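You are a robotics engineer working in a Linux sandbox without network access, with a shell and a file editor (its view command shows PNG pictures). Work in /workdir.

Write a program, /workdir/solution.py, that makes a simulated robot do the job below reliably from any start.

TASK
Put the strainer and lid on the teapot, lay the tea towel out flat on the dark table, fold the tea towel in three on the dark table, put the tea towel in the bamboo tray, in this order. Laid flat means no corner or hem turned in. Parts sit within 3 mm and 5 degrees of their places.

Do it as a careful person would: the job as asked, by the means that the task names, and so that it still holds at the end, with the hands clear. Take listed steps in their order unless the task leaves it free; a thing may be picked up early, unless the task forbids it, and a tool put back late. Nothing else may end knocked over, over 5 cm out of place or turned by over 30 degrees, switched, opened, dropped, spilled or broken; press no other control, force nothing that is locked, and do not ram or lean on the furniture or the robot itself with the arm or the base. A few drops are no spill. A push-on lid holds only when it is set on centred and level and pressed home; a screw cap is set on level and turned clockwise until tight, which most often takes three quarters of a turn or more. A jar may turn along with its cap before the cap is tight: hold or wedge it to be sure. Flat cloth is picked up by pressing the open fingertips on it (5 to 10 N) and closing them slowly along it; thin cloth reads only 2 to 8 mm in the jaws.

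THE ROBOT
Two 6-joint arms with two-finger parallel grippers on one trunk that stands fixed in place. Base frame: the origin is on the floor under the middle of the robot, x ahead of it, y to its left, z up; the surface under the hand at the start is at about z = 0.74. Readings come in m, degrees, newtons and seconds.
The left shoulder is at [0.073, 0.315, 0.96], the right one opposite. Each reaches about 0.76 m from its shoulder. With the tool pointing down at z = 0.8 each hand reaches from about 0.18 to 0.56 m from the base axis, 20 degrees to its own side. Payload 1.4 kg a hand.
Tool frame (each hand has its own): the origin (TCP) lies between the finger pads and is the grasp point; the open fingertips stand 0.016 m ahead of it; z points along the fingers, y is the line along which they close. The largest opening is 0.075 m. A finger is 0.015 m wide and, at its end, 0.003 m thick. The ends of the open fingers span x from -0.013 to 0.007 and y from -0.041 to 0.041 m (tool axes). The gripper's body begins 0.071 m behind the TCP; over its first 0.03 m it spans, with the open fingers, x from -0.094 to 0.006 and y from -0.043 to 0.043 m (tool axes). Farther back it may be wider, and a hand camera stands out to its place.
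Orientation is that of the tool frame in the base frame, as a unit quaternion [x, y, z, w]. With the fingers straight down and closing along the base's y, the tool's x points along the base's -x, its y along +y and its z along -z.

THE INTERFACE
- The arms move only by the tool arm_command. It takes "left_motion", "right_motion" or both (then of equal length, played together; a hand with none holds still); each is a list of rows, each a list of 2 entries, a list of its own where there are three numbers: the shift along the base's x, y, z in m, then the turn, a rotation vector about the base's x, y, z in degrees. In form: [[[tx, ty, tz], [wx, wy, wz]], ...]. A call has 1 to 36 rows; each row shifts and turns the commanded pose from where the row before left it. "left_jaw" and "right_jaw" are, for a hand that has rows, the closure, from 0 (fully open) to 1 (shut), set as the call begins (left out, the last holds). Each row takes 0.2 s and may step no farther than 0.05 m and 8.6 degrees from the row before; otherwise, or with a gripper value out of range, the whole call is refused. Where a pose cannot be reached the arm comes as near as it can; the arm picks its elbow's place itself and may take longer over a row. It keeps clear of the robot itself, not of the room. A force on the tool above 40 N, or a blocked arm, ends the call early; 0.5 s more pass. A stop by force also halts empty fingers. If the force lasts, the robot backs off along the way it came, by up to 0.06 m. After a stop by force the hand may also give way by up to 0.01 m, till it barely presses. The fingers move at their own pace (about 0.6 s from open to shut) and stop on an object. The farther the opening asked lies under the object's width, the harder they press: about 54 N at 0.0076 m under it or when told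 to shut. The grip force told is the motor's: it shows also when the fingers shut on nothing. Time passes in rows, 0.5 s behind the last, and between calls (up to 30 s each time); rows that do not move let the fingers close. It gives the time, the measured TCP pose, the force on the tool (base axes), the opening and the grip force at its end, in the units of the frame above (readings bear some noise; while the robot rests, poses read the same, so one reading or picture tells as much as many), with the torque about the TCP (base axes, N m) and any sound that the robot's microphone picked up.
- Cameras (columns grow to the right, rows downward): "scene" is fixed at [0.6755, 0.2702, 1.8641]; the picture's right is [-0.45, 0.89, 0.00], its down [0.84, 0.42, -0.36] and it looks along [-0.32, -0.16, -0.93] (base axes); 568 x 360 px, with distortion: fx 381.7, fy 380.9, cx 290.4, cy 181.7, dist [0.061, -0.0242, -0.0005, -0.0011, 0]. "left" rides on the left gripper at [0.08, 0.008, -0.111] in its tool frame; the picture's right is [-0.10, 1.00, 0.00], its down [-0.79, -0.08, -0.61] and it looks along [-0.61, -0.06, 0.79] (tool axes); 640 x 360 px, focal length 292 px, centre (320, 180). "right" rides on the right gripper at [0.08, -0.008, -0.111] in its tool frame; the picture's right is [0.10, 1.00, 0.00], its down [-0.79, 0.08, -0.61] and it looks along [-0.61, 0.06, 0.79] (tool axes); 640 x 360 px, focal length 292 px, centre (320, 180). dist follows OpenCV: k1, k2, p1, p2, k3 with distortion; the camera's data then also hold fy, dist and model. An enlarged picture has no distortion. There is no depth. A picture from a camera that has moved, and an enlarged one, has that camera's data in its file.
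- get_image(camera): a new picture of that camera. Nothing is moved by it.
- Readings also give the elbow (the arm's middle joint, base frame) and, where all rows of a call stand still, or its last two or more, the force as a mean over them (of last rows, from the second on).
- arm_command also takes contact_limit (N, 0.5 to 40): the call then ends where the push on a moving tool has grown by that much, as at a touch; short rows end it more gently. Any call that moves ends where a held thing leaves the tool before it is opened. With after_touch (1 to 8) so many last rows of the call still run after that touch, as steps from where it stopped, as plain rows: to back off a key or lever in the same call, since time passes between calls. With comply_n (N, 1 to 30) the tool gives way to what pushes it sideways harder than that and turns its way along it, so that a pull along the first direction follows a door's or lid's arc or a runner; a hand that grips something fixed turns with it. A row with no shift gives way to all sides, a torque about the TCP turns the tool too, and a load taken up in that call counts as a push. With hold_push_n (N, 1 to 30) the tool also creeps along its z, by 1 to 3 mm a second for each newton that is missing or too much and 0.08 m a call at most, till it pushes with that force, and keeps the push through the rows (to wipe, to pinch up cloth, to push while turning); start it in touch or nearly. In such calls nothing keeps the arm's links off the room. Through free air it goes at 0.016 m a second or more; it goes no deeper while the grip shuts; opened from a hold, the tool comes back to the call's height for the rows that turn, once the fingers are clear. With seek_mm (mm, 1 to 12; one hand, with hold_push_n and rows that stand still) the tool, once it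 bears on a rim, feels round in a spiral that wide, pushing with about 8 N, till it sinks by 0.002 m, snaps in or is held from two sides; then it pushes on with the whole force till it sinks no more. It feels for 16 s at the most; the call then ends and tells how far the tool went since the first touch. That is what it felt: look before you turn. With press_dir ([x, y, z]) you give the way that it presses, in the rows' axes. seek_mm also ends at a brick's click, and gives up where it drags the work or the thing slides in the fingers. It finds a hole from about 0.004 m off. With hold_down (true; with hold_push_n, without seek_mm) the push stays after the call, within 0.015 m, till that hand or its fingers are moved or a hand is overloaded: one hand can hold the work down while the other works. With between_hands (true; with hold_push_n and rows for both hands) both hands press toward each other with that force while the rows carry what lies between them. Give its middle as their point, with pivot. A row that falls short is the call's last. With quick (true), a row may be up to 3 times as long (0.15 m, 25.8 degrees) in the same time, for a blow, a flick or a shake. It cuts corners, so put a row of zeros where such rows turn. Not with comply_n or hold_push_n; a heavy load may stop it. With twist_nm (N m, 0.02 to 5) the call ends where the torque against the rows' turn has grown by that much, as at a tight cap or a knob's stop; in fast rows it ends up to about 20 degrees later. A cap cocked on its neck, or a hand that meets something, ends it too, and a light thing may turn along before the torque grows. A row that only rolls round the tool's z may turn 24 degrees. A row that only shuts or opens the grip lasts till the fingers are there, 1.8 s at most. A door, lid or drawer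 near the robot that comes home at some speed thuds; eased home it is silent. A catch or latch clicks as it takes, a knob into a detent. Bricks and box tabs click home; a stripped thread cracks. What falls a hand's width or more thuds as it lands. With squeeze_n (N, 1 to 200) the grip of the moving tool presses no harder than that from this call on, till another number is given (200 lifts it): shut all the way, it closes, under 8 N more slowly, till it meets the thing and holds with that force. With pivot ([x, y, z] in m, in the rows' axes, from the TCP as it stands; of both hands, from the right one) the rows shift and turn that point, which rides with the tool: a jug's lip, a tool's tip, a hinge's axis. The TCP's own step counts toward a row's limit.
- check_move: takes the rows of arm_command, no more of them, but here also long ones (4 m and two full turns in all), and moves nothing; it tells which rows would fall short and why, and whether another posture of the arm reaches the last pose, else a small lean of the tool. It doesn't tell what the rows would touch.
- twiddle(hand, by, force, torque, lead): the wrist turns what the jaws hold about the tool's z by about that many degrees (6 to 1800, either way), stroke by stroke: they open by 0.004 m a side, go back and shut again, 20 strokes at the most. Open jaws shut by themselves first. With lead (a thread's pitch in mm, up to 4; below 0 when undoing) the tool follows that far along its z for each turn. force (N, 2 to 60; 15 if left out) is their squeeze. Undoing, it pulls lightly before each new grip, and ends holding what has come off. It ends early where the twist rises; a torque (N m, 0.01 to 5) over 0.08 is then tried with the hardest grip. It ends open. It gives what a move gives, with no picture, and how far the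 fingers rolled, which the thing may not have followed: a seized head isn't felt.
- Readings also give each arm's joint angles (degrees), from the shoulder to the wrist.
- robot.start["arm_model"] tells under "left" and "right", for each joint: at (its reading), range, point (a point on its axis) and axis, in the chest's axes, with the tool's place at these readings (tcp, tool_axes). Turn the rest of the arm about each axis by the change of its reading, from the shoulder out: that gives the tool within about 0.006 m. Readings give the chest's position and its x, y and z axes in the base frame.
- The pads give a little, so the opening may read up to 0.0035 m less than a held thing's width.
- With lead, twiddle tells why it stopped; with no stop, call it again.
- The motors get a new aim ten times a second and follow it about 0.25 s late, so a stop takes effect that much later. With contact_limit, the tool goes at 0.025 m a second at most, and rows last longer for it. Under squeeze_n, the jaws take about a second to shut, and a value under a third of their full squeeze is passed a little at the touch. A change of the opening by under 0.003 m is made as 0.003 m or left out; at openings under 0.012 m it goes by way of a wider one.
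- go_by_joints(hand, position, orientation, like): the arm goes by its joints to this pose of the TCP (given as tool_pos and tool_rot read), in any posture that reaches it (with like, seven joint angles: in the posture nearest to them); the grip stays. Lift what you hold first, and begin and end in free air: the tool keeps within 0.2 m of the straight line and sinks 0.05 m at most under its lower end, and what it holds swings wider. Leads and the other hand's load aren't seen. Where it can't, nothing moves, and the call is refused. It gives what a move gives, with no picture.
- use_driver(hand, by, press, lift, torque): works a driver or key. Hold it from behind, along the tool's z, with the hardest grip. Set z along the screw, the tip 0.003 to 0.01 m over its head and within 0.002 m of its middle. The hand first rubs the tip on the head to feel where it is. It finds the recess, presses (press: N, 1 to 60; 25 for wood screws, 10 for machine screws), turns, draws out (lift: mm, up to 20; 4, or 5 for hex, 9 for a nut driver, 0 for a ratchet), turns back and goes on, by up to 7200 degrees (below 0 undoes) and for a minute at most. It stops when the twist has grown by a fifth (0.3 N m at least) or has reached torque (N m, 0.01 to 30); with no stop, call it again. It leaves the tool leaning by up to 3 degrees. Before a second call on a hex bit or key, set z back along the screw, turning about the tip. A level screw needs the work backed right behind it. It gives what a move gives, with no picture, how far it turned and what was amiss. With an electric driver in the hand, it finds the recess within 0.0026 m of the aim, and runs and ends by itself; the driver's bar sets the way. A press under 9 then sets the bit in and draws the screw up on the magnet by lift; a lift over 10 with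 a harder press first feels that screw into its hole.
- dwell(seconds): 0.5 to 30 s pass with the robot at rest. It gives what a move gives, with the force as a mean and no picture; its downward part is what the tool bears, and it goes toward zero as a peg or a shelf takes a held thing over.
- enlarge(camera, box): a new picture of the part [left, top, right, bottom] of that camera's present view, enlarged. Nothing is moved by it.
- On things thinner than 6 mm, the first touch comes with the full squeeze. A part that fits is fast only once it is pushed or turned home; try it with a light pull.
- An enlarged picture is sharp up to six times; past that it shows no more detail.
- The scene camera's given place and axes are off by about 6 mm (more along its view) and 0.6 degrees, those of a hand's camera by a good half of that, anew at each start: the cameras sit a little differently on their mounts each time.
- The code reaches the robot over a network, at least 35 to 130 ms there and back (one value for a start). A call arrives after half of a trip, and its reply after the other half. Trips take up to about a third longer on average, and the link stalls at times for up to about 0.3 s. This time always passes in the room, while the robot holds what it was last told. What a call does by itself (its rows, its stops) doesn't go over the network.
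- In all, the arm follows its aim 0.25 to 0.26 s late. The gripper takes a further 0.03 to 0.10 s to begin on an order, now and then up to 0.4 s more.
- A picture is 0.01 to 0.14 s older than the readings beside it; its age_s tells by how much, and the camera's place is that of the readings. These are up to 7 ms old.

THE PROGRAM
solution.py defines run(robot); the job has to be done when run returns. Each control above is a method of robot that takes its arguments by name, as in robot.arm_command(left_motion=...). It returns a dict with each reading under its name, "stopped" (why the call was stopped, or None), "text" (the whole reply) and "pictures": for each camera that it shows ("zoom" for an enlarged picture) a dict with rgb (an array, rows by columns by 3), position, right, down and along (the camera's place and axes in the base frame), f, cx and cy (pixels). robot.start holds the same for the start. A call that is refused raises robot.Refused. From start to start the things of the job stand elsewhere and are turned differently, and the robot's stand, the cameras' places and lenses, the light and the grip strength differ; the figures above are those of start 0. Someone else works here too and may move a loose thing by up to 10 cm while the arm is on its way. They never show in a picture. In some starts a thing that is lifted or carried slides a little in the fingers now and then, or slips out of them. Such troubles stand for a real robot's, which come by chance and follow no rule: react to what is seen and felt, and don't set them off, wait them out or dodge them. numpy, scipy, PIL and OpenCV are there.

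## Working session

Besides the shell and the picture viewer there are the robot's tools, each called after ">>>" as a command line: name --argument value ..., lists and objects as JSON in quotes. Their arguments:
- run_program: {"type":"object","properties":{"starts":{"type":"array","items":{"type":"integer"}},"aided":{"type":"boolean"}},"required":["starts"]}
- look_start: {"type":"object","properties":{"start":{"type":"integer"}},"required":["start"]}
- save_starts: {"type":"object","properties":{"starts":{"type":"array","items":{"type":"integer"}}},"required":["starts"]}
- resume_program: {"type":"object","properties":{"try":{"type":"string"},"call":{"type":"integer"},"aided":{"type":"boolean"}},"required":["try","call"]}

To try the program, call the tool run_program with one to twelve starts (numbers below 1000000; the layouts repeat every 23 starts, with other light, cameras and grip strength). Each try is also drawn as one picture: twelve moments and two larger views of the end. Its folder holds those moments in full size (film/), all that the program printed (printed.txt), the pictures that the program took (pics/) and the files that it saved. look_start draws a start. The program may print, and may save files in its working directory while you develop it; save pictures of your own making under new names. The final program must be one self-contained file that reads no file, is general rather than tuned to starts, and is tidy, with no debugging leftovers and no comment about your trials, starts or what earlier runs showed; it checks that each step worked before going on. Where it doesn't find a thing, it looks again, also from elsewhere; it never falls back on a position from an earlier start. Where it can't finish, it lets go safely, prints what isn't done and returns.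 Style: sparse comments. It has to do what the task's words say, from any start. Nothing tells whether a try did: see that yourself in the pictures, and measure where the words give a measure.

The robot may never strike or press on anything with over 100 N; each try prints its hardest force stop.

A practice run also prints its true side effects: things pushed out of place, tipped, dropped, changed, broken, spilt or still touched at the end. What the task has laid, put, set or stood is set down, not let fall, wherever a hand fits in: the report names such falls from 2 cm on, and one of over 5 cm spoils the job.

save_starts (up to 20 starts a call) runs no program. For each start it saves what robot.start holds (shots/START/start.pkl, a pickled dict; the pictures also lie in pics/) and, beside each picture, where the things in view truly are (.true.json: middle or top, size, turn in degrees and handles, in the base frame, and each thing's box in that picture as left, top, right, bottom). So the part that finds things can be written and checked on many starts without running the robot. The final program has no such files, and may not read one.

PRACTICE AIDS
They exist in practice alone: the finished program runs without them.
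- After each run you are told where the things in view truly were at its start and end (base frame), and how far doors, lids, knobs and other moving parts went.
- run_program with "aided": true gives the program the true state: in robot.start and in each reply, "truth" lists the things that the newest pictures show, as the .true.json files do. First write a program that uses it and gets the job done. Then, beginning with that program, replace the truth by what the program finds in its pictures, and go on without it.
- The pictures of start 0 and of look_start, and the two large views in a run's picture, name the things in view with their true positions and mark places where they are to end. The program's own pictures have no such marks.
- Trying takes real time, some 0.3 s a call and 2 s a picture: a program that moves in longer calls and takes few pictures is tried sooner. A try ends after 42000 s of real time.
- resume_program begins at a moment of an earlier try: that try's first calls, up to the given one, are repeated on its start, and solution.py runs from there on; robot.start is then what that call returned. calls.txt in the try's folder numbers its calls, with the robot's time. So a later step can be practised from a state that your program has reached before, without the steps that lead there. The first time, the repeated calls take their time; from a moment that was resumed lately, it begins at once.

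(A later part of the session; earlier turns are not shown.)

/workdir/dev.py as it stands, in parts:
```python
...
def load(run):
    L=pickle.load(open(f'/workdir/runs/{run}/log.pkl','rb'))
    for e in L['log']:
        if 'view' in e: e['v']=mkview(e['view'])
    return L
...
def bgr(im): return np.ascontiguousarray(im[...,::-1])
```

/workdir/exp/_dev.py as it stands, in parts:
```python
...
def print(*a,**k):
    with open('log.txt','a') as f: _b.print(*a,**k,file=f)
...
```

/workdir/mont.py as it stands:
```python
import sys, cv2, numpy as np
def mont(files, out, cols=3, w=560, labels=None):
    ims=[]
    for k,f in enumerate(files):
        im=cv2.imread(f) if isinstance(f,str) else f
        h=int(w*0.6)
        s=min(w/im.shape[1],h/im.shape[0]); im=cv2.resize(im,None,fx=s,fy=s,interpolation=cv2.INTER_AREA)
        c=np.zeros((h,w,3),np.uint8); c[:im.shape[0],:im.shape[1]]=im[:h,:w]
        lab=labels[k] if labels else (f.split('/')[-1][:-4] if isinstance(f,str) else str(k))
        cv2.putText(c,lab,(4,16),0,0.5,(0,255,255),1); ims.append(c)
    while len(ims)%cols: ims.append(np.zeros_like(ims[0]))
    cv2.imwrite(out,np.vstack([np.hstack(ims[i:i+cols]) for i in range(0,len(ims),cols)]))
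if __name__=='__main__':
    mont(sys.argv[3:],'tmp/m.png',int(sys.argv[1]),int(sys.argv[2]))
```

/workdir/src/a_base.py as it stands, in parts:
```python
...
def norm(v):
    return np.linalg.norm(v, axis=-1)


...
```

```bash
cd /workdir && cat src/e_shape.py; cat exp/_dev.py
```

```text
Corner = collections.namedtuple("Corner", "tip inward trust flat")


class Shape:
    """The towel as seen from above: its outline, and the corners that stick out."""

    PERIOD, STRIPE = 0.0424, 0.0175

    def __init__(self, view, grid):
        self.grid = grid
        points = grid.points(TABLE + 0.003)
        colours = Colours(view.rgb, 0.6)
        blue = view.sample(morph(colours.blue, cv2.MORPH_OPEN, 1).astype(np.float32), points) > 0.5
        near = cv2.distanceTransform((~blue).astype(np.uint8), cv2.DIST_L2, 5) * grid.cell < 0.017
        pale = view.sample(white_or_blue(colours).astype(np.float32), points) > 0.5
        parts = blobs(morph(morph(near & pale, cv2.MORPH_OPEN, 1), cv2.MORPH_CLOSE, 2))
        self.mask = ndimage.binary_fill_holes(parts[0]) if parts else np.zeros(grid.shape, bool)
        self.area = self.mask.sum() * grid.cell ** 2
        if not parts:
            return
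        warm = view.sample(colours.warm, points)
        white, dark = np.percentile(warm[self.mask], [88, 6])
        self.dye = np.clip((white - warm) / (white - dark), 0, 1).astype(np.float32)
        contour = cv2.findContours(self.mask.astype(np.uint8), cv2.RETR_EXTERNAL, cv2.CHAIN_APPROX_NONE)[0][0]
        self.outline = grid.place(contour[:, 0, ::-1])
        self.hull = self.outline[cv2.convexHull(self.outline.astype(np.float32), returnPoints=False)[:, 0]]
        self.cells = grid.place(np.argwhere(self.mask))
        self.middle = self.cells.mean(0)

    def about(self, point, radius):
        return self.cells[norm(self.cells - point) < radius]

    def weave(self, t):
        return np.clip(0.5 + (self.STRIPE / 2 - abs(t % self.PERIOD - self.PERIOD / 2)) / 0.004, 0, 1) / 2

    def likeness(self, tip, inward):
        """How well a free corner of the woven pattern fits near a tip (0 to 1), with its place and bisector."""
        ab = Grid([-0.0051, -0.0051], [0.035, 0.035], 0.0026).points()[..., :2].reshape(-1, 2) + 0.0012
        inside = ab.min(1) > 0
        dye = self.weave(ab).sum(1)
        weight = np.exp(-norm(ab) / 0.02)
        cover = blur(self.mask, 0.7)

        def misfit(v):
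            hems = heading(v[..., 2:4]) * v[..., 4:6, None]
            p = v[..., None, :2] / 1000 + ab @ hems
            seen = self.grid.read(cover, p)
            wrong = np.where(inside, seen * (2 * (self.grid.read(self.dye, p) - dye)) ** 2 + (1 - seen) ** 2, seen ** 2)
            warp = ((v[..., 3] - v[..., 2] - 90) / 130) ** 2 + 0.5 * ((v[..., 4:6] - 1) ** 2).sum(-1)
            return np.minimum(wrong, 1) @ weight / weight.sum() + warp

        best = np.r_[tip * 1000, bearing(inward) - 45, bearing(inward) + 45, 1, 1]
        spread = np.array([3, 3, 18, 18, 0.08, 0.08])
        draw = np.random.default_rng(0)
        for _ in range(9):
            trials = best + draw.normal(size=(150, 6)) * spread
            elite = trials[np.argsort(misfit(trials))[:12]]
            best, spread = elite.mean(0), 0.5 * elite.std(0) + 0.45 * spread
        return 1 - float(misfit(best)), best[:2] / 1000, heading(best[2:4].mean())

    def share(self, radius):
        """For each point of the outline, the part of a disc about it that is cloth."""
        kernel = disc(int(radius / self.grid.cell)).astype(np.float32)
        return self.grid.read(cv2.filter2D(self.mask.astype(np.float32), -1, kernel / kernel.sum()), self.outline)

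    def corners(self):
        """Points that stick out, each with the way into the cloth and the chance that it is a true corner."""
        wide, close = self.share(0.016), self.share(0.006)
        found = []
        for k in np.argsort(wide):
            tip = self.outline[k]
            around = norm(self.outline - tip) < 0.008
            if wide[k] > 0.43 or wide[k] > wide[around].min() or any(norm(tip - c.tip) < 0.016 for c in found):
                continue
            inward = unit(self.about(tip, 0.03).mean(0) - tip)
            like, place, bisector = self.likeness(tip, inward)
            like -= 0.6 * max(0, close[around].min() - 0.36)
            white = 1 - np.clip(2 * self.grid.read(self.dye, self.about(tip, 0.008)).mean(), 0, 1)
            narrow = np.clip((0.3 - len(self.about(tip, 0.04)) * self.grid.cell ** 2 / (np.pi * 0.04 ** 2)) / 0.15, 0, 1)
            trust = max(np.clip((like - 0.78) / 0.18, 0, 1), 0.1 + (0.2 + 0.45 * white) * narrow)
            found.append(Corner(place, bisector, trust, True) if like > 0.9 else Corner(tip, inward, trust, False))
        return found

    def hemmed(self, a, b):
        """Whether one straight hem runs between two corners."""
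        gaps = norm(np.linspace(a.tip, b.tip, 20)[:, None] - self.outline[::2]).min(1)
        along = unit(b.tip - a.tip)
        square = all(abs(abs(c.inward @ along) - 0.7) < 0.2 for c in (a, b))
        return a.flat and b.flat and square and gaps.max() < 0.015

    def extreme(self, direction):
        return self.hull[np.argmax(self.hull @ direction)]

    def ends(self, axis):
        """The left and the right corner at the end to which the axis points."""
        return {h: self.extreme(axis + SIDE[h] * left_of(axis) * np.sign(axis[0])) for h in HANDS}

    def faults(self):
        """For cloth that lies nearly flat, the corners that are turned in; None if it is far from flat."""
        _, axis, length, width = self.box()
        if self.area < 0.112 or not (0.395 < length < 0.445 and 0.28 < width < 0.325):
            return None
        good = [c.tip for c in self.corners() if c.flat]
        ways = [unit(a * axis + b * left_of(axis)) for a in (1, -1) for b in (1, -1)]
        faults = [Corner(self.extreme(way), -way, 0, False) for way in ways
                  if not any(norm(self.extreme(way) - tip) < 0.01 for tip in good)]
        return faults if faults or self.area > 0.96 * cv2.contourArea(self.hull.astype(np.float32)) else None

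    def box(self):
        """The tightest rectangle round the cloth: middle, long axis, length and width."""
        middle, size, angle = cv2.minAreaRect(self.hull.astype(np.float32))
        axis = heading(angle if size[0] > size[1] else angle + 90)
        return np.array(middle), axis * np.sign(axis[0]), max(size), min(size)


import time as _time, json as _json
np.set_printoptions(precision=4, suppress=True, linewidth=200)
_T0=_time.time()
import builtins as _b
def print(*a,**k):
    with open('log.txt','a') as f: _b.print(*a,**k,file=f)
def truth(rig, name, reply=None):
    for t in (reply or rig.state).get('truth',[]):
        if t['name']==name: return t
def rep(rig, tag, hands=HANDS):
    s=rig.state
    print(f"[{tag}] t={s['t']} real={_time.time()-_T0:.0f} stop={s['stopped']}", *[f"\n    {h}: p={rig.pos(h)} F={rig.force(h)} w={rig.width(h)} gf={s[h+'_gripper_force']} z={rig.rot(h)[:,2]}" for h in hands])
def tow(rig):
    r=rig.call('get_image',camera='scene'); t=truth(rig,'tea towel',r)
    print('    towel',t and (t['own_corners'],t['lies_open'],t['top_z']))
    return t
import pickle as _pk
_LOG=[]
def keep(rig, tag, view, **extra):
    _LOG.append(dict(tag=tag, view=dict(view.__dict__), state={k:v for k,v in rig.state.items() if k not in('pictures','text')}, **extra))
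    return view
def dump(robot):
    _pk.dump(dict(log=_LOG, start={k:v for k,v in robot.start.items() if k!='pictures'}), open('log.pkl','wb'))
def rep(rig, tag, hands=HANDS):
    s=rig.state
    print(f"[{tag}] t={s['t']} real={_time.time()-_T0:.0f} {(s['stopped'] or '')[:70]}", *[f"| {h[0]}: {rig.pos(h).round(3)} F={rig.force(h).round(0)} w={rig.width(h)*1000:.1f} gf={s[h+'_gripper_force']}" for h in hands])
def tow(rig, reply=None):
    r=reply or rig.call('get_image',camera='scene'); t=truth(rig,'tea towel',r)
    if t:
        c=np.array(t['own_corners'])
        print('    towel',t['own_corners'],'open',t['lies_open'],'top',t['top_z'],'sides',norm(c-np.roll(c,-1,0)).round(3),'diag',norm(c[:2]-c[2:]).round(3))
    return t
def best_tool(rig,h,p,close_dir,leans=(0,10,20,30,38)):
    best=None
    for yaw in range(-180,180,10):
        for lean in leans:
            R=tool(yaw,lean); m=min(rig.arms[h].margin(at(p,z)-TIP*R[:,2],R) for z in (0.72,0.80))
            dev=abs(wrap(2*(yaw+90-close_dir)))/2
            cost=dev/30+lean/30+max(0,8-m)
            if best is None or cost<best[0]: best=(cost,yaw,lean)
    return best[1:]
def checkpoint(rig, name, **extra):
    n=rig.calls
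    d={k:v for k,v in rig.__dict__.items() if k not in ('robot','state')}
    ser=lambda o: ('obj',type(o).__name__,{k:ser(v) for k,v in o.__dict__.items()}) if type(o).__name__ in globals() and hasattr(o,'__dict__') and not isinstance(o,np.ndarray) else ({k:ser(v) for k,v in o.items()} if isinstance(o,dict) else ([ser(v) for v in o] if isinstance(o,list) else o))
    _pk.dump(ser(dict(rig=d,extra=extra)),open(f'ck_{name}.pkl','wb')); print('checkpoint',name,'call',n)
def restore(robot, path):
    def de(o):
        if isinstance(o,tuple) and len(o)==3 and isinstance(o[0],str) and o[0]=='obj':
            c=globals()[o[1]]; x=c.__new__(c); x.__dict__.update({k:de(v) for k,v in o[2].items()}); return x
        if isinstance(o,dict): return {k:de(v) for k,v in o.items()}
        if isinstance(o,list): return [de(v) for v in o]
        return o
    d=de(_pk.load(open(path,'rb'))); rig=Rig.__new__(Rig); rig.__dict__.update(d['rig']); rig.robot=robot; rig.state=robot.start; rig.calls=0
    if 'left_tool_pos' not in rig.state: rig.call('dwell',seconds=0.5)
    return rig,d['extra']
_call=Rig.call
def _counted(self,name,**a):
    self.calls=getattr(self,'calls',0)+1
    t0=self.state['t']; r=_call(self,name,**a)
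    if name=='arm_command':
        with open('moves.txt','a') as f:
            hs=[h for h in HANDS if h+'_motion' in a]
            _b.print(self.calls,f"n={len(a[hs[0]+'_motion'])} dt={r['t']-t0:.1f}",*[f"| {h[0]} tip={self.tip(h).round(3)} lag={((self.aim[h][0]+np.sum([x[0] for x in a[h+'_motion']],0)-self.reading(h)[0])*1000).round(0)} z={self.rot(h)[:,2].round(1)} F={self.force(h).round(0)} w={self.width(h)*1000:.1f}/{r[h+'_gripper_force']:.0f}" for h in hs],'STOP '+r['stopped'] if r['stopped'] else '',*['!!'+l for l in r['text'].split('\n') if 'out of reach' in l or 'leant' in l],file=f)
    return r
Rig.call=_counted
def see(T,tag):
    T.tag=tag; s=T.look(); T.tag='~l'; rig=T.rig
    r=rig.call('dwell',seconds=0.5) if False else rig.state
    t=truth(rig,'tea towel',rig.state)
    if s: print(tag,'area',round(s.area,4),'box',np.round(s.box()[2:],3),'call',rig.calls,'t',rig.state['t'],'real',round(_time.time()-_T0))
    if t: tow(rig,rig.state)
    return s
def _snap(T,tag):
    rig=T.rig
    p=np.mean([rig.tip(h) for h in T.grips],0)
    pts=np.array([[p[0]+a,p[1]+b,z] for a in(-.15,.15) for b in(-.22,.22) for z in(TABLE,p[2])])
    keep(rig,'~'+tag,rig.close_up('scene',pts)); rep(rig,tag,list(T.grips))
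    if truth(rig,'tea towel'): tow(rig,rig.state)
_look=Towel.look
def _klook(T):
    cu=T.rig.close_up
    def f(*a):
        v=cu(*a); keep(T.rig,getattr(T,'tag','~l'),v,truth=truth(T.rig,'tea towel',T.rig.state)); return v
    T.rig.close_up=f
    try: return _look(T)
    finally: del T.rig.close_up
Towel.look=_klook
def _wrap(cls,name,after):
    f=getattr(cls,name)
    def g(self,*a,**k):
        r=f(self,*a,**k); after(self,r,*a,**k); return r
    setattr(cls,name,g)
_wrap(Towel,'choose',lambda T,r,s:(_note(T,r),print('    pick',{h[0]:(c.tip.round(2),round(c.trust,2),c.flat) for h,c in r.items()})))
_wrap(Towel,'stretch',lambda T,r:print('    span',round(r,3)))
_wrap(Towel,'cast',lambda T,r,sp,tr,e:print('    cast',sp,tr))
_jaws=Rig.jaws
def _kjaws(rig,c,**k):
    z0={h:(rig.tip(h)[2],rig.force(h)[2],np.degrees(np.arccos(-rig.rot(h)[2,2])),rig.width(h)) for h in c}
    r=_jaws(rig,c,**k)
    for h in c:
        if c[h]==1: print('    SHUT',h[0],'z=%.3f F=%.0f lean=%.0f open=%.0f'%(*z0[h][:3],z0[h][3]*1000),'w=%.1f'%(rig.width(h)*1000),getattr(rig,'kind',''))
    return r
Rig.jaws=_kjaws
def _note(T,pick): _LOG[-1]['pick']={h:tuple(c) for h,c in pick.items()}
Towel.snap=_snap; Towel.note=_note
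def guarded(f):
    def run(robot):
        import traceback
        try: f(robot)
        except BaseException: print(traceback.format_exc())
        finally: dump(robot)
    return run
def setup(robot):
    rig=Rig(robot); room=Room(); P=Planner(rig,room); T=Towel(rig,room,P)
    rig.park(); room.survey(rig.look('scene')); print('room',room.near,room.tray,room.pot)
    for n in ('tea strainer','teapot lid'):
        t=truth(rig,n,robot.start)
        if t: room.parts[n]=np.array(t['centre'][:2]+[t['foot_top_z'][1]])
    rig.calibrate()
    return rig,room,P,T
def resumed(robot,path):
    rig,x=restore(robot,'/workdir/runs/'+path) if not path.startswith('{') else None
    room=x['room']; P=Planner(rig,room); T=Towel(rig,room,P); return rig,room,P,T
```

```bash
cd /workdir && cat src/f_towel.py
```

```text
class Towel:
    """Spreads, folds and stows the towel."""

    HOVER = TABLE + 0.12
    THIRD = 0.133

    def __init__(self, rig, room, planner):
        self.rig, self.room, self.planner = rig, room, planner
        self.grips, self.missed = {}, []
        self.luck = np.random.default_rng(1)

    def look(self):
        if not self.grips:
            self.planner.park()
        whole = self.rig.look("scene")
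        grid = Grid([0.05, -0.9], [0.95, 0.9], 0.004)
        blue = whole.sample(Colours(whole.rgb, 0.6).blue.astype(np.float32), grid.points()) > 0.5
        parts = blobs(morph(morph(blue, cv2.MORPH_CLOSE, 5), cv2.MORPH_OPEN, 2), 200)
        if not parts:
            return None
        cells = grid.place(np.argwhere(morph(parts[0], cv2.MORPH_DILATE, 10)))
        view = self.rig.close_up("scene", np.c_[cells, np.full(len(cells), TABLE)], whole)
        shape = Shape(view, Grid(cells.min(0), cells.max(0), 0.001))
        return shape if shape.area > 0.005 else None

    def spot(self, corner):
        """Where to pinch a corner, and the way in which the fingers close."""
        tries = sum(norm(corner.tip - p) < 0.04 for p in self.missed)
        return corner.tip + (0.016 + 0.004 * min(tries, 3)) * corner.inward, left_of(corner.inward)

    def pinch(self, spots, closure=0.5, slack=30.0, least=0.0008):
        """Pinches the cloth up at (place, closing direction) with each hand named; lets go if one misses."""
        rig = self.rig
        rots = self.planner.grips(spots, slack)[0]

        def poses(z):
            return {h: [(at(spots[h][0], z) - TIP * rot[:, 2], rot)] for h, rot in rots.items()}

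        self.planner.travel({h: (at(spots[h][0], self.HOVER), rots[h]) for h in spots}, jaws=dict.fromkeys(spots, closure))
        for h in spots:
            rig.sight(h)
        rig.move(poses(TABLE + 0.03), step=0.04)
        rig.settle(spots)
        pressed = {h: [(pos - rig.arms[h].give(pos, rot, 6 * UP), rot)] for h, [(pos, rot)] in poses(TABLE - 0.006).items()}
        rig.move({h: poses(TABLE)[h] + pressed[h] for h in spots}, step=0.018)
        rig.jaws(dict.fromkeys(spots, 1), rows=2)
        self.grips = rots
        missed = [spots[h][0] for h in spots if rig.width(h) < least]
        self.missed = self.missed + missed if missed else []
        if missed:
            self.release()
        return not missed

    def holds(self):
        return all(self.rig.width(h) > 0.0005 for h in self.grips)

    def release(self):
        hands, self.grips = list(self.grips), {}
        self.rig.jaws(dict.fromkeys(hands, 0.3))
        self.rig.settle(hands)
        self.rig.shift({h: 0.05 * UP for h in hands}, step=0.025)

    def carry(self, tips, ends, **options):
        """Takes the held cloth along a path, going on after a stop unless it has slipped."""
        for _ in range(3):
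            stopped = self.planner.follow(tips, ends, **options)
            if not self.holds():
                break
            gaps = np.max([norm(np.array(points) - self.rig.tip(h)) for h, points in tips.items()], 0)
            if not stopped or gaps[-1] < 0.02:
                return
            tips = {h: points[min(gaps.argmin() + 1, len(points) - 1):] for h, points in tips.items()}
        raise Mishap

    def put_down(self):
        """Lowers whatever is still held and lets go."""
        rig = self.rig
        for h in [h for h in self.grips if rig.width(h) <= 0.0005]:
            del self.grips[h]
            rig.jaws({h: 0.3})
        if self.grips:
            spots = self.plot(list(self.grips), 0.2 * (len(self.grips) - 1), 0.2, 0.2, 0.1, range(-90, 91, 30))[0]
            idle = [h for h in HANDS if h not in self.grips]
            if idle:
                self.planner.park(idle)
            self.planner.follow({h: [at(p, max(rig.tip(h)[2], TABLE + 0.1)), at(p, TABLE + 0.02)] for h, p in spots.items()}, self.grips)
            self.release()

    def stretch(self):
        """Draws the hands apart until the cloth is taut, eases off, and returns its span."""
        rig = self.rig
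        rig.settle()
        while self.holds():
            line = rig.tip("left") - rig.tip("right")
            lag = (rig.aim["left"][0] - rig.aim["right"][0] - rig.reading("left")[0] + rig.reading("right")[0]) @ unit(line)
            if lag > 0.026:
                by = unit(line) * (lag - 0.004) / 2
                rig.shift({"left": -by, "right": by})
                rig.settle()
            if lag > 0.026 or norm(line) > 0.42 or rig.shift({h: SIDE[h] * 0.018 * unit(line) for h in HANDS}):
                return norm(rig.tip("left") - rig.tip("right"))
        raise Mishap

    def reach(self, hand, spot, most=0.52):
        radius = norm(spot - self.rig.arms[hand].base)
        return (over(radius, most, 0.06) + over(radius, most - 0.2, 0.5) + over(-radius, -0.25, 0.06)
                + over(-spot[..., 0], -0.26, 0.025))

    def access(self, hand, spot):
        """The cost of pinching or letting go at a place."""
        return (self.reach(hand, spot) + over(-self.room.off_things(spot), -0.07, 0.04)
                + over(-abs(self.room.off_tray(spot)), -0.03, 0.025) + over(-self.room.on_table(spot), -0.02, 0.012))

    def plot(self, hands, span, run, width, border, angles, extra=None, throw=0.0):
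        """Where to lay hanging cloth: the hands' last places and the way in which it trails."""
        room = self.room
        x, y, angle = np.meshgrid(room.near + np.arange(0.025, 0.4, 0.015), np.arange(-0.6, 0.61, 0.015), list(angles))
        middle, trail = np.c_[x.ravel(), y.ravel()], heading(angle.ravel())
        across = left_of(trail)
        cost = 0
        for h in hands:
            spot = middle + SIDE[h] * span / 2 * across
            cost = cost + self.access(h, spot) + self.reach(h, spot + trail * (run - throw), 0.68)
        keep = np.argsort(cost)[:6000]
        middle, trail, across, cost = middle[keep], trail[keep], across[keep], cost[keep]
        cover = [(a, b) for a in np.linspace(0, run, 9) for b in np.linspace(-width / 2, width / 2, 5)]
        cloth = middle[:, None] + np.array(cover) @ np.stack([trail, across], 1)
        cost = cost + over(-room.off_things(cloth).min(1), -0.045, 0.025) + over(-room.on_table(cloth).min(1), -border, 0.015)
        k = (cost + (extra(middle, trail, room.off_tray(cloth)) if extra else 0)).argmin()
        return {h: middle[k] + SIDE[h] * span / 2 * across[k] for h in hands}, trail[k]

    def flat_plot(self, span):
        """The place for laying the towel flat by a short hem."""
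        def extra(middle, trail, tray):
            return (1 - trail[:, 0]) / 0.03 + over(-tray.min(1), -0.04, 0.02)

        return self.plot(HANDS, span, 0.47, 0.3, 0.04, range(-12, 13, 4), extra, throw=0.08)

    def turned(self, was, now):
        """The hands' turns that keep each pinch as it was made when the cloth's direction changes."""
        return {h: turn([0, 0, bearing(now[h]) - bearing(was[h])]) @ rot for h, rot in self.grips.items()}

    def sweep(self, spots, trail, way, ends, **options):
        """Carries the cloth through points given by distance along the trail and height."""
        self.carry({h: [at(p + trail * a, TABLE + z) for a, z in way] for h, p in spots.items()}, ends, **options)

    def lay(self, spots, trail, length, drag, ends, floor=0.0):
        """Lowers hanging cloth while drawing it along, and lets go."""
        self.sweep(spots, trail, [(length + drag, length + 0.03 + floor)], ends)
        self.rig.call("dwell", seconds=0.8)
        way = np.array([(length + drag - 0.08, length - 0.03), (drag + 0.07, 0.07), (0.03, 0.04), (0, 0.008)])
        self.sweep(spots, trail, way + [0, floor], ends, step=0.04)
        self.release()

    def cast(self, spots, trail, ends):
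        """Swings the hanging towel out beyond the hands' reach and draws it back flat."""
        self.sweep(spots, trail, [(0.08, 0.42)], ends)
        self.rig.call("dwell", seconds=0.8)
        far = min(max(a for a in np.arange(0.2, 0.401, 0.01) if a < 0.21 or norm(p + a * trail - self.rig.arms[h].base) < 0.7)
                  for h, p in spots.items())
        self.sweep(spots, trail, [(far, 0.41), (far - 0.08, 0.3), (0.2, 0.1)], ends, step=0.13, swing=25, quick=True)
        self.sweep(spots, trail, [(0.03, 0.04), (0, 0.008)], ends, step=0.04)
        self.release()

    def trail_out(self, hand, corner):
        """Hangs the towel by one corner and trails it out on the table."""
        def extra(middle, trail, tray):
            return self.access(OTHER[hand], middle + trail * 0.47) + 0.5 * (tray < 0).mean(1)

        spots, trail = self.plot([hand], 0, 0.5, 0.2, 0.05, -SIDE[hand] * np.arange(45, 136, 15), extra)
        ends = self.turned({hand: corner.inward}, {hand: trail})
        start = spots[hand] + trail * 0.5
        self.carry({hand: [at(corner.tip, TABLE + 0.15), at((corner.tip + start) / 2, TABLE + 0.45)]}, ends)
        self.lay(spots, trail, 0.47, 0.03, ends)

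    def spread_by(self, corners):
        """Hangs the towel between two corners and lays it down toward the robot."""
        was = {h: c.inward for h, c in corners.items()}
        spots, trail = self.flat_plot(min(norm(corners["left"].tip - corners["right"].tip) - 0.05, 0.27))
        apart = min(norm(corners["left"].tip - corners["right"].tip) - 0.05, 0.38)
        middle = (spots["left"] + spots["right"]) / 2 + 0.1 * trail
        self.carry({h: [at(self.rig.tip(h), TABLE + 0.1), at(middle + [0, SIDE[h] * apart / 2], TABLE + 0.42)] for h in HANDS},
                   self.turned(was, {h: [0.8, -SIDE[h]] for h in HANDS}))
        span = self.stretch()
        if span < 0.33:
            spots, trail = self.flat_plot(span)
            return self.cast(spots, trail, self.turned(was, {h: trail - SIDE[h] * left_of(trail) for h in HANDS}))
        length, drag, square = (0.23, 0.13, 0) if span > 0.415 else (0.29, 0.08, 1)
        spots, trail = self.plot(HANDS, span, length + drag, span + 0.03, 0.06, range(-30, 31, 10),
                                 lambda middle, trail, tray: (1 - trail[:, 0]) / 0.3 + 2 * (tray < 0).mean(1))
        self.lay(spots, trail, length, drag, self.turned(was, {h: square * trail - SIDE[h] * left_of(trail) for h in HANDS}))

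    def options(self, shape):
        """Corners for one hand or for both, with how much lifting them should open the towel."""
        corners = shape.corners()
        corners = [c._replace(trust=max(c.trust, 0.8)) if any(norm(c.tip - d.tip) > 0.44 for d in corners) else c for c in corners]
        extent = norm(shape.hull - shape.middle).max()
        for h in HANDS:
            edge = shape.outline[self.access(h, shape.outline).argmin()]
            for c in corners + [Corner(edge, unit(shape.about(edge, 0.04).mean(0) - edge), 0, False)]:
                yield (0.2 * c.trust + 0.1 * norm(c.tip - shape.middle) / extent) * np.interp(shape.area, [0.035, 0.06], [1, 0.3]), {h: c}
        for a, b in itertools.permutations(corners, 2):
            apart = norm(a.tip - b.tip)
            if shape.area < 0.027 or apart < 0.19 or a.tip[1] < b.tip[1] - 0.08:
                continue
            if shape.hemmed(a, b):
                worth = 1.6 if apart < 0.33 else 1.1
            else:
                diagonal = np.interp(shape.area, [0.045, 0.06], [0.75, 0.2])
                worth = np.interp(apart, [0.19, 0.24, 0.31, 0.35, 0.42, 0.44], [0.4, 1, 1, 0.75, 0.75, diagonal])
            behind = (shape.middle - a.tip) @ left_of(unit(a.tip - b.tip))
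            yield worth * a.trust * b.trust * np.interp(behind, [0, 0.06], [1, 0.6]), {"left": a, "right": b}

    def choose(self, shape):
        def burden(pick):
            return sum(0.15 * self.access(h, self.spot(c)[0]) + 0.1 * sum(norm(c.tip - p) < 0.04 for p in self.missed)
                       for h, c in pick.items())

        options = sorted(((worth - burden(pick), pick) for worth, pick in self.options(shape)), key=lambda o: -o[0])[:6]
        return max(options, key=lambda o: o[0] + self.luck.normal(0, 0.015)
                   - 0.06 * self.planner.grips({h: self.spot(c) for h, c in o[1].items()})[1])[1]

    def open_up(self, shape):
        pick = self.choose(shape)
        if self.pinch({h: self.spot(c) for h, c in pick.items()}):
            self.spread_by(pick) if len(pick) == 2 else self.trail_out(*pick.popitem())

    def free_corner(self, corner):
        """Lifts the cloth behind a corner that is turned in, so that it springs out."""
        spot = corner.tip + 0.035 * corner.inward
        hand = min(HANDS, key=lambda h: self.access(h, spot))
        if self.pinch({hand: (spot, left_of(corner.inward))}):
            self.sweep({hand: spot}, corner.inward, [(0.015, 0.06), (0.005, 0.035), (0, 0.008)], self.grips, step=0.02)
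            self.release()

    def fold(self, shape):
        """Lifts the near hem and lays the towel back and forth in three layers."""
        axis = shape.box()[1]
        corners = {h: Corner(tip, unit(axis - SIDE[h] * left_of(axis)), 1, True) for h, tip in shape.ends(-axis).items()}
        spots = {h: self.spot(c) for h, c in corners.items()}
        if not self.pinch(spots):
            return False
        half = norm(spots["left"][0] - spots["right"][0]) / 2 - 0.003
        middle = (spots["left"][0] + spots["right"][0]) / 2
        middle = middle + axis * (max(self.room.near, 0.25) + 0.02 - middle[0])
        self.sweep({h: middle + SIDE[h] * half * left_of(axis) for h in HANDS}, axis, [(0.01, 0.06), (0, 0.245)], self.grips, step=0.035)
        shape = self.look()
        if shape is None:
            raise Mishap
        far = shape.ends(axis)
        across = unit(far["left"] - far["right"])
        if abs(norm(far["left"] - far["right"]) - 0.29) > 0.03:
            raise Mishap
        hem = {h: (far["left"] + far["right"]) / 2 + SIDE[h] * half * across for h in HANDS}
        way = [(self.THIRD - 0.01, 0.255), (-0.02, 0.115), (0.02, 0.1), (self.THIRD - 0.04, 0.045), (self.THIRD - 0.011, 0.018)]
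        self.sweep(hem, left_of(across), way, self.grips, step=0.03)
        self.release()
        return True
```

View /workdir/start0/pics/000_scene.png

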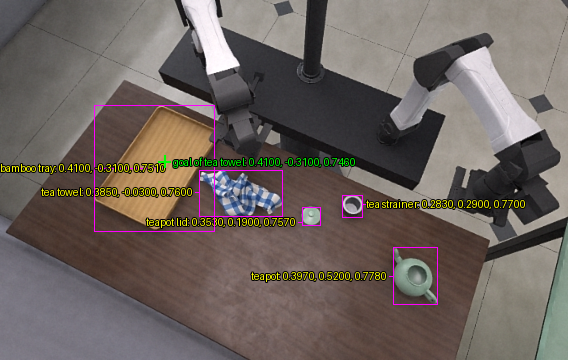

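```bash
cd /workdir && ls shots/0 shots/0/pics && cat shots/0/pics/000_scene.true.json | head -c 3000; echo; cat exp/e12.py; cat t12.py; cat build.py; cat sheet.py tags.py lg.sh
```

```text
shots/0:
pics
start.pkl

shots/0/pics:
000_left.json
000_left.png
000_left.true.json
000_right.json
000_right.png
000_right.true.json
000_scene.json
000_scene.png
000_scene.true.json
{"time_s": 0.0, "things": [{"name": "teapot", "centre": [0.397, 0.52, 0.778], "size": [0.18, 0.101, 0.076], "yaw": 62.0, "tilt": 0, "foot_top_z": [0.74, 0.816], "box": [393, 247, 437, 304]}, {"name": "tea strainer", "centre": [0.283, 0.29, 0.77], "size": [0.058, 0.058, 0.06], "yaw": -4.0, "tilt": 0, "foot_top_z": [0.74, 0.8], "box": [342, 195, 362, 217]}, {"name": "teapot lid", "centre": [0.353, 0.19, 0.757], "size": [0.058, 0.058, 0.035], "yaw": -62.0, "tilt": 0, "foot_top_z": [0.74, 0.775], "box": [302, 207, 320, 225]}, {"name": "tea towel", "centre": [0.385, -0.03, 0.76], "corners": [[0.399, -0.177, 0.741], [0.403, 0.072, 0.741], [0.352, 0.092, 0.741], [0.372, -0.18, 0.748]], "top_z": 0.812, "own_corners": [[0.403, 0.072, 0.741], [0.347, 0.009, 0.741], [0.399, -0.177, 0.741], [0.389, -0.053, 0.796]], "lies_open": 0.18, "box": [199, 170, 282, 216]}, {"name": "dark table", "top": [0.485, 0.05, 0.74], "size": [1.28, 0.58], "yaw": -90.0}, {"name": "towel tray", "top": [0.41, -0.31, 0.746], "size": [0.218, 0.358], "yaw": -90.0}, {"name": "bamboo tray", "centre": [0.41, -0.31, 0.751], "size": [0.23, 0.37, 0.022], "yaw": -90.0, "tilt": 0, "foot_top_z": [0.74, 0.762], "box": [94, 105, 214, 231]}]}
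INS=.024
def bis(C,a):
    return {h:(C[h]+INS*unit(a+unit(C[OTHER[h]]-C[h])),left_of(unit(a+unit(C[OTHER[h]]-C[h])))) for h in HANDS}
def hands(rig,tag):
    for h in HANDS: keep(rig,tag,rig.look(h))
@guarded
def run(robot):
    rig,room,P,T=resumed(robot,'011_start9/ck_s4.pkl'); o=INS*.707
    for k in range(3):
        s=see(T,'s0'); m,a,L,W=s.box(); b=left_of(a)
        C={h:s.extreme(-a+SIDE[h]*b) for h in HANDS}; sp=bis(C,a)
        ok=T.pinch(sp,.45,25); print('pinch',ok,[rig.width(h) for h in HANDS])
        if ok: break
        T.release()
    p={h:sp[h][0]-SIDE[h]*b*.004 for h in HANDS}
    back=(p['left'][0]+p['right'][0])/2-(room.near+.0)
    P.follow({h:[at(p[h],.79),at(p[h]-a*back,.88)] for h in HANDS},T.grips,step=.03)
    s=see(T,'held'); F={h:s.extreme(a+SIDE[h]*b) for h in HANDS}
    b=unit(F['left']-F['right']); a=-left_of(b); d=norm(p['left']-p['right'])
    mid=(F['left']+F['right'])/2-a*(.143+.012)
    g={h:mid+SIDE[h]*b*d/2 for h in HANDS}
    ends={h:turn(35*at(b,0))@T.grips[h] for h in HANDS}
    P.follow({h:[at(g[h]-a*.11,.86),at(g[h]-a*.04,.81),at(g[h],.76)] for h in HANDS},ends,step=.03)
    T.release()
    for k in range(3):
        s=see(T,'s1'); checkpoint(rig,'s1',room=room)
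        F={h:s.extreme(a+SIDE[h]*b) for h in HANDS}; N={h:s.extreme(-a+SIDE[h]*b) for h in HANDS}
        sp=bis(F,-a)
        ok=T.pinch(sp,.45,25); print('pinch',ok,[rig.width(h) for h in HANDS])
        if ok: break
        T.release()
    p={h:sp[h][0]-SIDE[h]*b*.004 for h in HANDS}
    D=np.mean([(F[h]-N[h])@a for h in HANDS])-o-.015
    ends={h:turn(-40*at(b,0))@T.grips[h] for h in HANDS}
    P.follow({h:[at(p[h]-a*D*u,z) for u,z in((.05,.785),(.25,.83),(.5,.85),(.8,.82),(1,.77))] for h in HANDS},ends,step=.03)
    T.snap('f2'); T.release()
    for k in range(3):
        s=see(T,'s2'); checkpoint(rig,'s2',room=room)
        m,a,L,W=s.box(); a=a*np.sign(a[1]); h='right'
        line=s.cells[abs((s.cells-m)@left_of(a))<.012]; end=m+a*((line-m)@a).min()
        ok=T.pinch({h:(end+a*.016,a)},0.35,10); print('pinch',ok,rig.width(h),bearing(-T.grips[h][:2,0]))
        if ok: break
        T.release()
    c,t,_=room.tray
    ends=T.turned({h:a},{h:t})
    P.follow({h:[at(end+a*.03,.82)]},T.grips,step=.03); T.snap('l1')
    P.follow({h:[at(end+a*.12,.97),at(end+a*.15,1.08)]},T.grips,step=.03); T.snap('l2'); keep(rig,'~h',rig.look(h))
    g=c-t*.13
    P.follow({h:[at(g+t*.31,1.06)]},ends,step=.03); rig.call('dwell',seconds=1); T.snap('over'); keep(rig,'~h',rig.look(h))
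    P.follow({h:[at(g+t*u,.746+z) for u,z in((.24,.25),(.1,.08),(.03,.04),(0,.012))]},ends,step=.03); T.snap('down'); T.release()
    s=see(T,'s3')
# dry run with a fake robot: kinematic only, pictures from the start
from dev import *
import pickle
start=pickle.load(open('shots/0/start.pkl','rb'))
class Fake:
    def __init__(s): s.start=start; s.st=dict(start)
    def arm_command(s,**a):
        st=dict(s.st)
        for h in HANDS:
            if h+'_motion' in a:
                p=np.array(st[h+'_tool_pos']); R=Rotation.from_quat(st[h+'_tool_rot']).as_matrix()
                assert 1<=len(a[h+'_motion'])<=36
                worst=99
                for t,w in a[h+'_motion']:
                    assert norm(t)<=.05 and norm(w)<=8.6,(t,w)
                    p=p+t; R=turn(w)@R; worst=min(worst,s.arms[h].margin(p,R)[1])
                print(h,len(a[h+'_motion']),p.round(3),R[:,2].round(2),'margin',round(worst,1))
                st[h+'_tool_pos']=p.tolist(); st[h+'_tool_rot']=Rotation.from_matrix(R).as_quat().tolist()
        st['stopped']=None; s.st=st; return st
    def get_image(s,camera): return dict(s.st,pictures=start['pictures'])
    def enlarge(s,camera,box): return dict(s.st,pictures={'zoom':start['pictures'][camera]})
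    def dwell(s,seconds): return s.st
if __name__=='__main__':
    import builtins
    src=open('solution.py').read().replace("with open('log.txt','a') as f: _b.print(*a,**k,file=f)","_b.print(*a,**k)").replace("'log.pkl'","'tmp/log.pkl'").replace("f'ck_","f'tmp/ck_").replace("'moves.txt'","'tmp/moves.txt'").replace("'texts.txt'","'tmp/texts.txt'")
    g={}; exec(compile(src,'solution.py','exec'),g)
    start['truth']=json.load(open('shots/0/pics/000_scene.true.json'))['things']; start['stopped']=None
    f=Fake(); f.arms={h:Arm(start['arm_model'][h],np.array(start['chest position'])) for h in HANDS}
    g['Rig'].learn=lambda *a,**k:None
    t=time.time(); g['run'](f); print(time.time()-t)
import sys,glob
parts=sorted(glob.glob('src/*.py'))
if len(sys.argv)>1:
    parts=[p for p in parts if not p.endswith('z_run.py')]+['exp/_dev.py']+sys.argv[1:]
open('solution.py','w').write(''.join(open(p).read() for p in parts))
# python3 sheet.py RUNNO starts... : one row per start, ortho views (robot at bottom, +y left) with picks
from dev import *
import os
def ortho(e,off=None,cell=0.002,low=(0.15,-0.5),high=(0.77,0.25)):
    G=Grid(low,high,cell); im=bgr(e['v'].sample(e['v'].rgb,G.points(0.743))).copy()
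    ix=lambda p:tuple(int(round(a)) for a in G.index(p)[::-1])
    for h,c in e.get('pick',{}).items():
        cv2.circle(im,ix(c[0]+c[1]*0.015),int(0.014/cell),(0,0,255) if h=='right' else (0,255,0),2)
    return np.ascontiguousarray(im[::-1,::-1])
if __name__=='__main__':
    run=sys.argv[1]; rows=[]; W=int(os.environ.get('W',270)); pat=os.environ.get('P','')
    for s in sys.argv[2:]:
        ims=[]
        for e in load(f'{run}_start{s}')['log']:
            if e['tag'][0]=='~' or not e['tag'].startswith(pat): continue
            im=ortho(e,cell=0.75/W); t=e.get('truth')
            cv2.putText(im,f"{s} {e['tag']} {t['lies_open'] if t else ''}",(3,14),0,0.5,(0,255,255),1); ims.append(im)
        C=int(os.environ.get('C',7))
        for i in range(0,len(ims),C): rows.append(np.hstack((ims[i:i+C]+[0*ims[0]]*C)[:C]))
    cv2.imwrite('tmp/m.png',np.vstack(rows))
# python3 tags.py RUN COLS W tag... : montage of logged views
from dev import *
run,C,W=sys.argv[1],int(sys.argv[2]),int(sys.argv[3]); tags=sys.argv[4:]
ims=[]
for e in load(run)['log']:
    if 'v' in e and (not tags or e['tag'] in tags):
        im=cv2.resize(bgr(e['v'].rgb),(W,W*5//8),interpolation=cv2.INTER_AREA); cv2.putText(im,e['tag'],(3,14),0,0.5,(0,255,255),1); ims.append(im)
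cv2.imwrite('tmp/m.png',np.vstack([np.hstack((ims[i:i+C]+[0*ims[0]]*C)[:C]) for i in range(0,len(ims),C)]))
#!/bin/bash
sed -E 's/array//g; s/np.float(64|32)//g; s/([0-9]\.[0-9]{3})[0-9]+/\1/g; s/  +/ /g' "$@" | grep -v "^checkpoint"
```

```bash
cd /workdir && cat dev.py && python3 -c "
from dev import *
for r in ('006_start0','006_start1'):
    print([ (e['tag'],e['v'].rgb.shape) for e in load(r)['log'] if 'v' in e])
"; cat exp/e3.py | head -60
```

```text
import glob,pickle,sys,json,time
for _p in sorted(glob.glob('/workdir/src/*.py')):
    exec(compile(open(_p).read(),_p,'exec'))
from mont import mont
np.set_printoptions(precision=4, suppress=True, linewidth=200)
def mkview(d):
    v=View.__new__(View); v.__dict__.update(d); return v
def load(run):
    L=pickle.load(open(f'/workdir/runs/{run}/log.pkl','rb'))
    for e in L['log']:
        if 'view' in e: e['v']=mkview(e['view'])
    return L
def pic(path):
    d=json.load(open(path[:-4]+'.json')); d['rgb']=cv2.imread(path)[...,::-1]; return View(d)
def bgr(im): return np.ascontiguousarray(im[...,::-1])
[('scene', (357, 568, 3)), ('teapot', (357, 568, 3)), ('tea strainer', (357, 568, 3)), ('teapot lid', (357, 568, 3)), ('tea towel', (357, 568, 3)), ('tile', (357, 568, 3)), ('tile', (357, 568, 3)), ('tile', (357, 568, 3)), ('tile', (357, 568, 3)), ('left', (360, 640, 3)), ('right', (360, 640, 3)), ('left', (360, 640, 3)), ('right', (360, 640, 3)), ('left', (360, 640, 3)), ('right', (360, 640, 3)), ('left', (360, 640, 3)), ('right', (360, 640, 3)), ('left', (360, 640, 3)), ('right', (360, 640, 3)), ('left', (360, 640, 3)), ('right', (360, 640, 3)), ('left', (360, 640, 3)), ('right', (360, 640, 3)), ('left', (360, 640, 3)), ('right', (360, 640, 3)), ('left', (360, 640, 3)), ('right', (360, 640, 3))]
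[('scene', (357, 568, 3)), ('teapot', (357, 568, 3)), ('tea strainer', (357, 568, 3)), ('teapot lid', (357, 568, 3)), ('tea towel', (357, 568, 3)), ('tile', (357, 568, 3)), ('tile', (357, 568, 3)), ('tile', (357, 568, 3)), ('tile', (357, 568, 3)), ('left', (360, 640, 3)), ('right', (360, 640, 3)), ('left', (360, 640, 3)), ('right', (360, 640, 3)), ('left', (360, 640, 3)), ('right', (360, 640, 3)), ('left', (360, 640, 3)), ('right', (360, 640, 3)), ('left', (360, 640, 3)), ('right', (360, 640, 3)), ('left', (360, 640, 3)), ('right', (360, 640, 3)), ('left', (360, 640, 3)), ('right', (360, 640, 3)), ('left', (360, 640, 3)), ('right', (360, 640, 3)), ('left', (360, 640, 3)), ('right', (360, 640, 3))]
def run(robot):
    rig=Rig(robot)
    A=rig.arms
    def polar(h,a,r,z,dy,lean,roll=0):
        s=1 if h=='left' else -1
        return (at(A[h].base+r*heading(s*a),z),tool(s*(a+dy),lean,s*roll))
    rig.move({h:[polar(h,65,0.26,1.0,0,0)] for h in HANDS},step=0.045); rep(rig,'park')
    v=keep(rig,'scene',rig.look('scene',[0,0,568,360]))
    for n in ('teapot','tea strainer','teapot lid','tea towel'):
        t=truth(rig,n,robot.start)
        if t is None: continue
        c=v.pixel(t['centre']); w=90 if n=='tea towel' else 47
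        c=np.clip(c,[w,w*.63],[568-w,360-w*.63])
        keep(rig,n,rig.look('scene',[c[0]-w,c[1]-w*.63,c[0]+w,c[1]+w*.63]))
    for i in range(2):
        for j in range(2):
            keep(rig,'tile',rig.look('scene',[284*i,180*j,284*i+284,180*j+180]))
    for a,r,z,dy,lean,roll in [(0,0.3,0.98,0,0,0),(0,0.4,0.9,0,0,0),(0,0.48,0.9,0,20,0),(-25,0.40,0.9,0,0,0),(-25,0.40,0.9,-50,0,0),(-10,0.35,0.9,60,0,0),(-10,0.35,0.9,0,0,20),(-10,0.35,0.9,0,0,-20),(0,0.4,0.9,0,0,0)]:
        rig.move({h:[polar(h,a,r,z,dy,lean,roll)] for h in HANDS},step=0.045,swing=8.5); rep(rig,'p')
        for h in HANDS: keep(rig,h,rig.look(h))
    dump(robot)
```

```bash
cd /workdir && python3 -c "
from dev import *
rows=[]
for r in (0,1,2,3):
    L=load(f'006_start{r}')['log']
    ims=[cv2.resize(bgr(e['v'].rgb[:,105:462]),(330,330)) for e in L if e['tag'] in ('teapot','tea strainer','teapot lid')]
    rows.append(np.vstack(ims))
cv2.imwrite('tmp/m.png',np.hstack(rows))
import json
for s in range(23):
    T={t['name']:t for t in json.load(open(f'shots/{s}/pics/000_scene.true.json'))['things']}
    b=np.array([.06,.3])
    print(s,*[(n[-4:],T[n]['centre'][:2],round(float(norm(np.array(T[n]['centre'][:2])-b)),2)) if n in T else None for n in ('teapot','tea strainer','teapot lid')],T['teapot']['yaw'] if 'teapot' in T else '',T['tea towel']['centre'][:2] if 'tea towel' in T else None)
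"
```

```text
0 ('apot', [0.397, 0.52], 0.4) ('iner', [0.283, 0.29], 0.22) (' lid', [0.353, 0.19], 0.31) 62.0 [0.385, -0.03]
1 ('apot', [0.631, 0.135], 0.59) ('iner', [0.478, 0.173], 0.44) (' lid', [0.316, 0.149], 0.3) -13.0 [0.547, -0.109]
2 ('apot', [0.479, 0.326], 0.42) ('iner', [0.296, 0.349], 0.24) (' lid', [0.348, 0.034], 0.39) -41.0 [0.514, -0.111]
3 ('apot', [0.515, 0.146], 0.48) ('iner', [0.33, 0.282], 0.27) (' lid', [0.29, 0.1], 0.3) 26.0 [0.441, -0.167]
4 ('apot', [0.627, 0.152], 0.59) ('iner', [0.264, 0.209], 0.22) (' lid', [0.258, 0.448], 0.25) -147.0 [0.482, -0.056]
5 ('apot', [0.444, 0.345], 0.39) ('iner', [0.366, 0.5], 0.37) (' lid', [0.297, 0.207], 0.25) -73.0 [0.473, -0.055]
6 ('apot', [0.551, 0.25], 0.49) ('iner', [0.41, 0.204], 0.36) (' lid', [0.278, 0.028], 0.35) -115.0 [0.39, -0.185]
7 ('apot', [0.58, 0.322], 0.52) ('iner', [0.404, 0.474], 0.39) (' lid', [0.349, 0.188], 0.31) -98.0 [0.478, -0.124]
8 ('apot', [0.55, 0.223], 0.5) ('iner', [0.384, 0.435], 0.35) (' lid', [0.408, 0.158], 0.38) -118.0 [0.519, -0.048]
9 ('apot', [0.554, 0.346], 0.5) ('iner', [0.321, 0.429], 0.29) (' lid', [0.366, 0.245], 0.31) -81.0 [0.456, -0.075]
10 ('apot', [0.448, 0.303], 0.39) ('iner', [0.249, 0.283], 0.19) (' lid', [0.475, 0.137], 0.45) 40.0 [0.411, -0.105]
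11 ('apot', [0.397, 0.25], 0.34) ('iner', [0.293, 0.459], 0.28) (' lid', [0.384, 0.39], 0.34) 3.0 [0.471, 0.049]
12 ('apot', [0.49, 0.407], 0.44) ('iner', [0.342, 0.326], 0.28) (' lid', [0.372, 0.233], 0.32) 12.0 [0.615, 0.039]
13 ('apot', [0.596, 0.303], 0.54) ('iner', [0.336, 0.488], 0.33) (' lid', [0.402, 0.309], 0.34) 60.0 [0.55, -0.004]
14 ('apot', [0.555, 0.221], 0.5) ('iner', [0.245, 0.259], 0.19) (' lid', [0.337, 0.241], 0.28) -72.0 [0.46, -0.1]
15 ('apot', [0.602, 0.08], 0.58) ('iner', [0.311, 0.132], 0.3) (' lid', [0.32, 0.002], 0.4) -109.0 [0.434, -0.233]
16 ('apot', [0.521, 0.321], 0.46) ('iner', [0.285, 0.182], 0.25) (' lid', [0.343, 0.086], 0.35) -149.0 [0.404, -0.073]
17 ('apot', [0.545, 0.22], 0.49) ('iner', [0.376, 0.296], 0.32) (' lid', [0.362, 0.073], 0.38) -47.0 [0.465, -0.115]
18 ('apot', [0.59, 0.46], 0.55) ('iner', [0.411, 0.424], 0.37) (' lid', [0.417, 0.225], 0.36) 143.0 [0.469, -0.008]
19 ('apot', [0.418, 0.429], 0.38) ('iner', [0.273, 0.386], 0.23) (' lid', [0.207, 0.267], 0.15) 109.0 [0.484, 0.036]
20 ('apot', [0.388, 0.026], 0.43) ('iner', [0.521, 0.212], 0.47) (' lid', [0.302, 0.284], 0.24) 160.0 [0.383, -0.236]
21 ('apot', [0.468, 0.095], 0.46) ('iner', [0.414, 0.454], 0.39) (' lid', [0.401, 0.255], 0.34) -16.0 [0.509, -0.153]
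22 ('apot', [0.57, 0.304], 0.51) ('iner', [0.363, 0.346], 0.31) (' lid', [0.374, 0.251], 0.32) -54.0 [0.517, -0.042]
```

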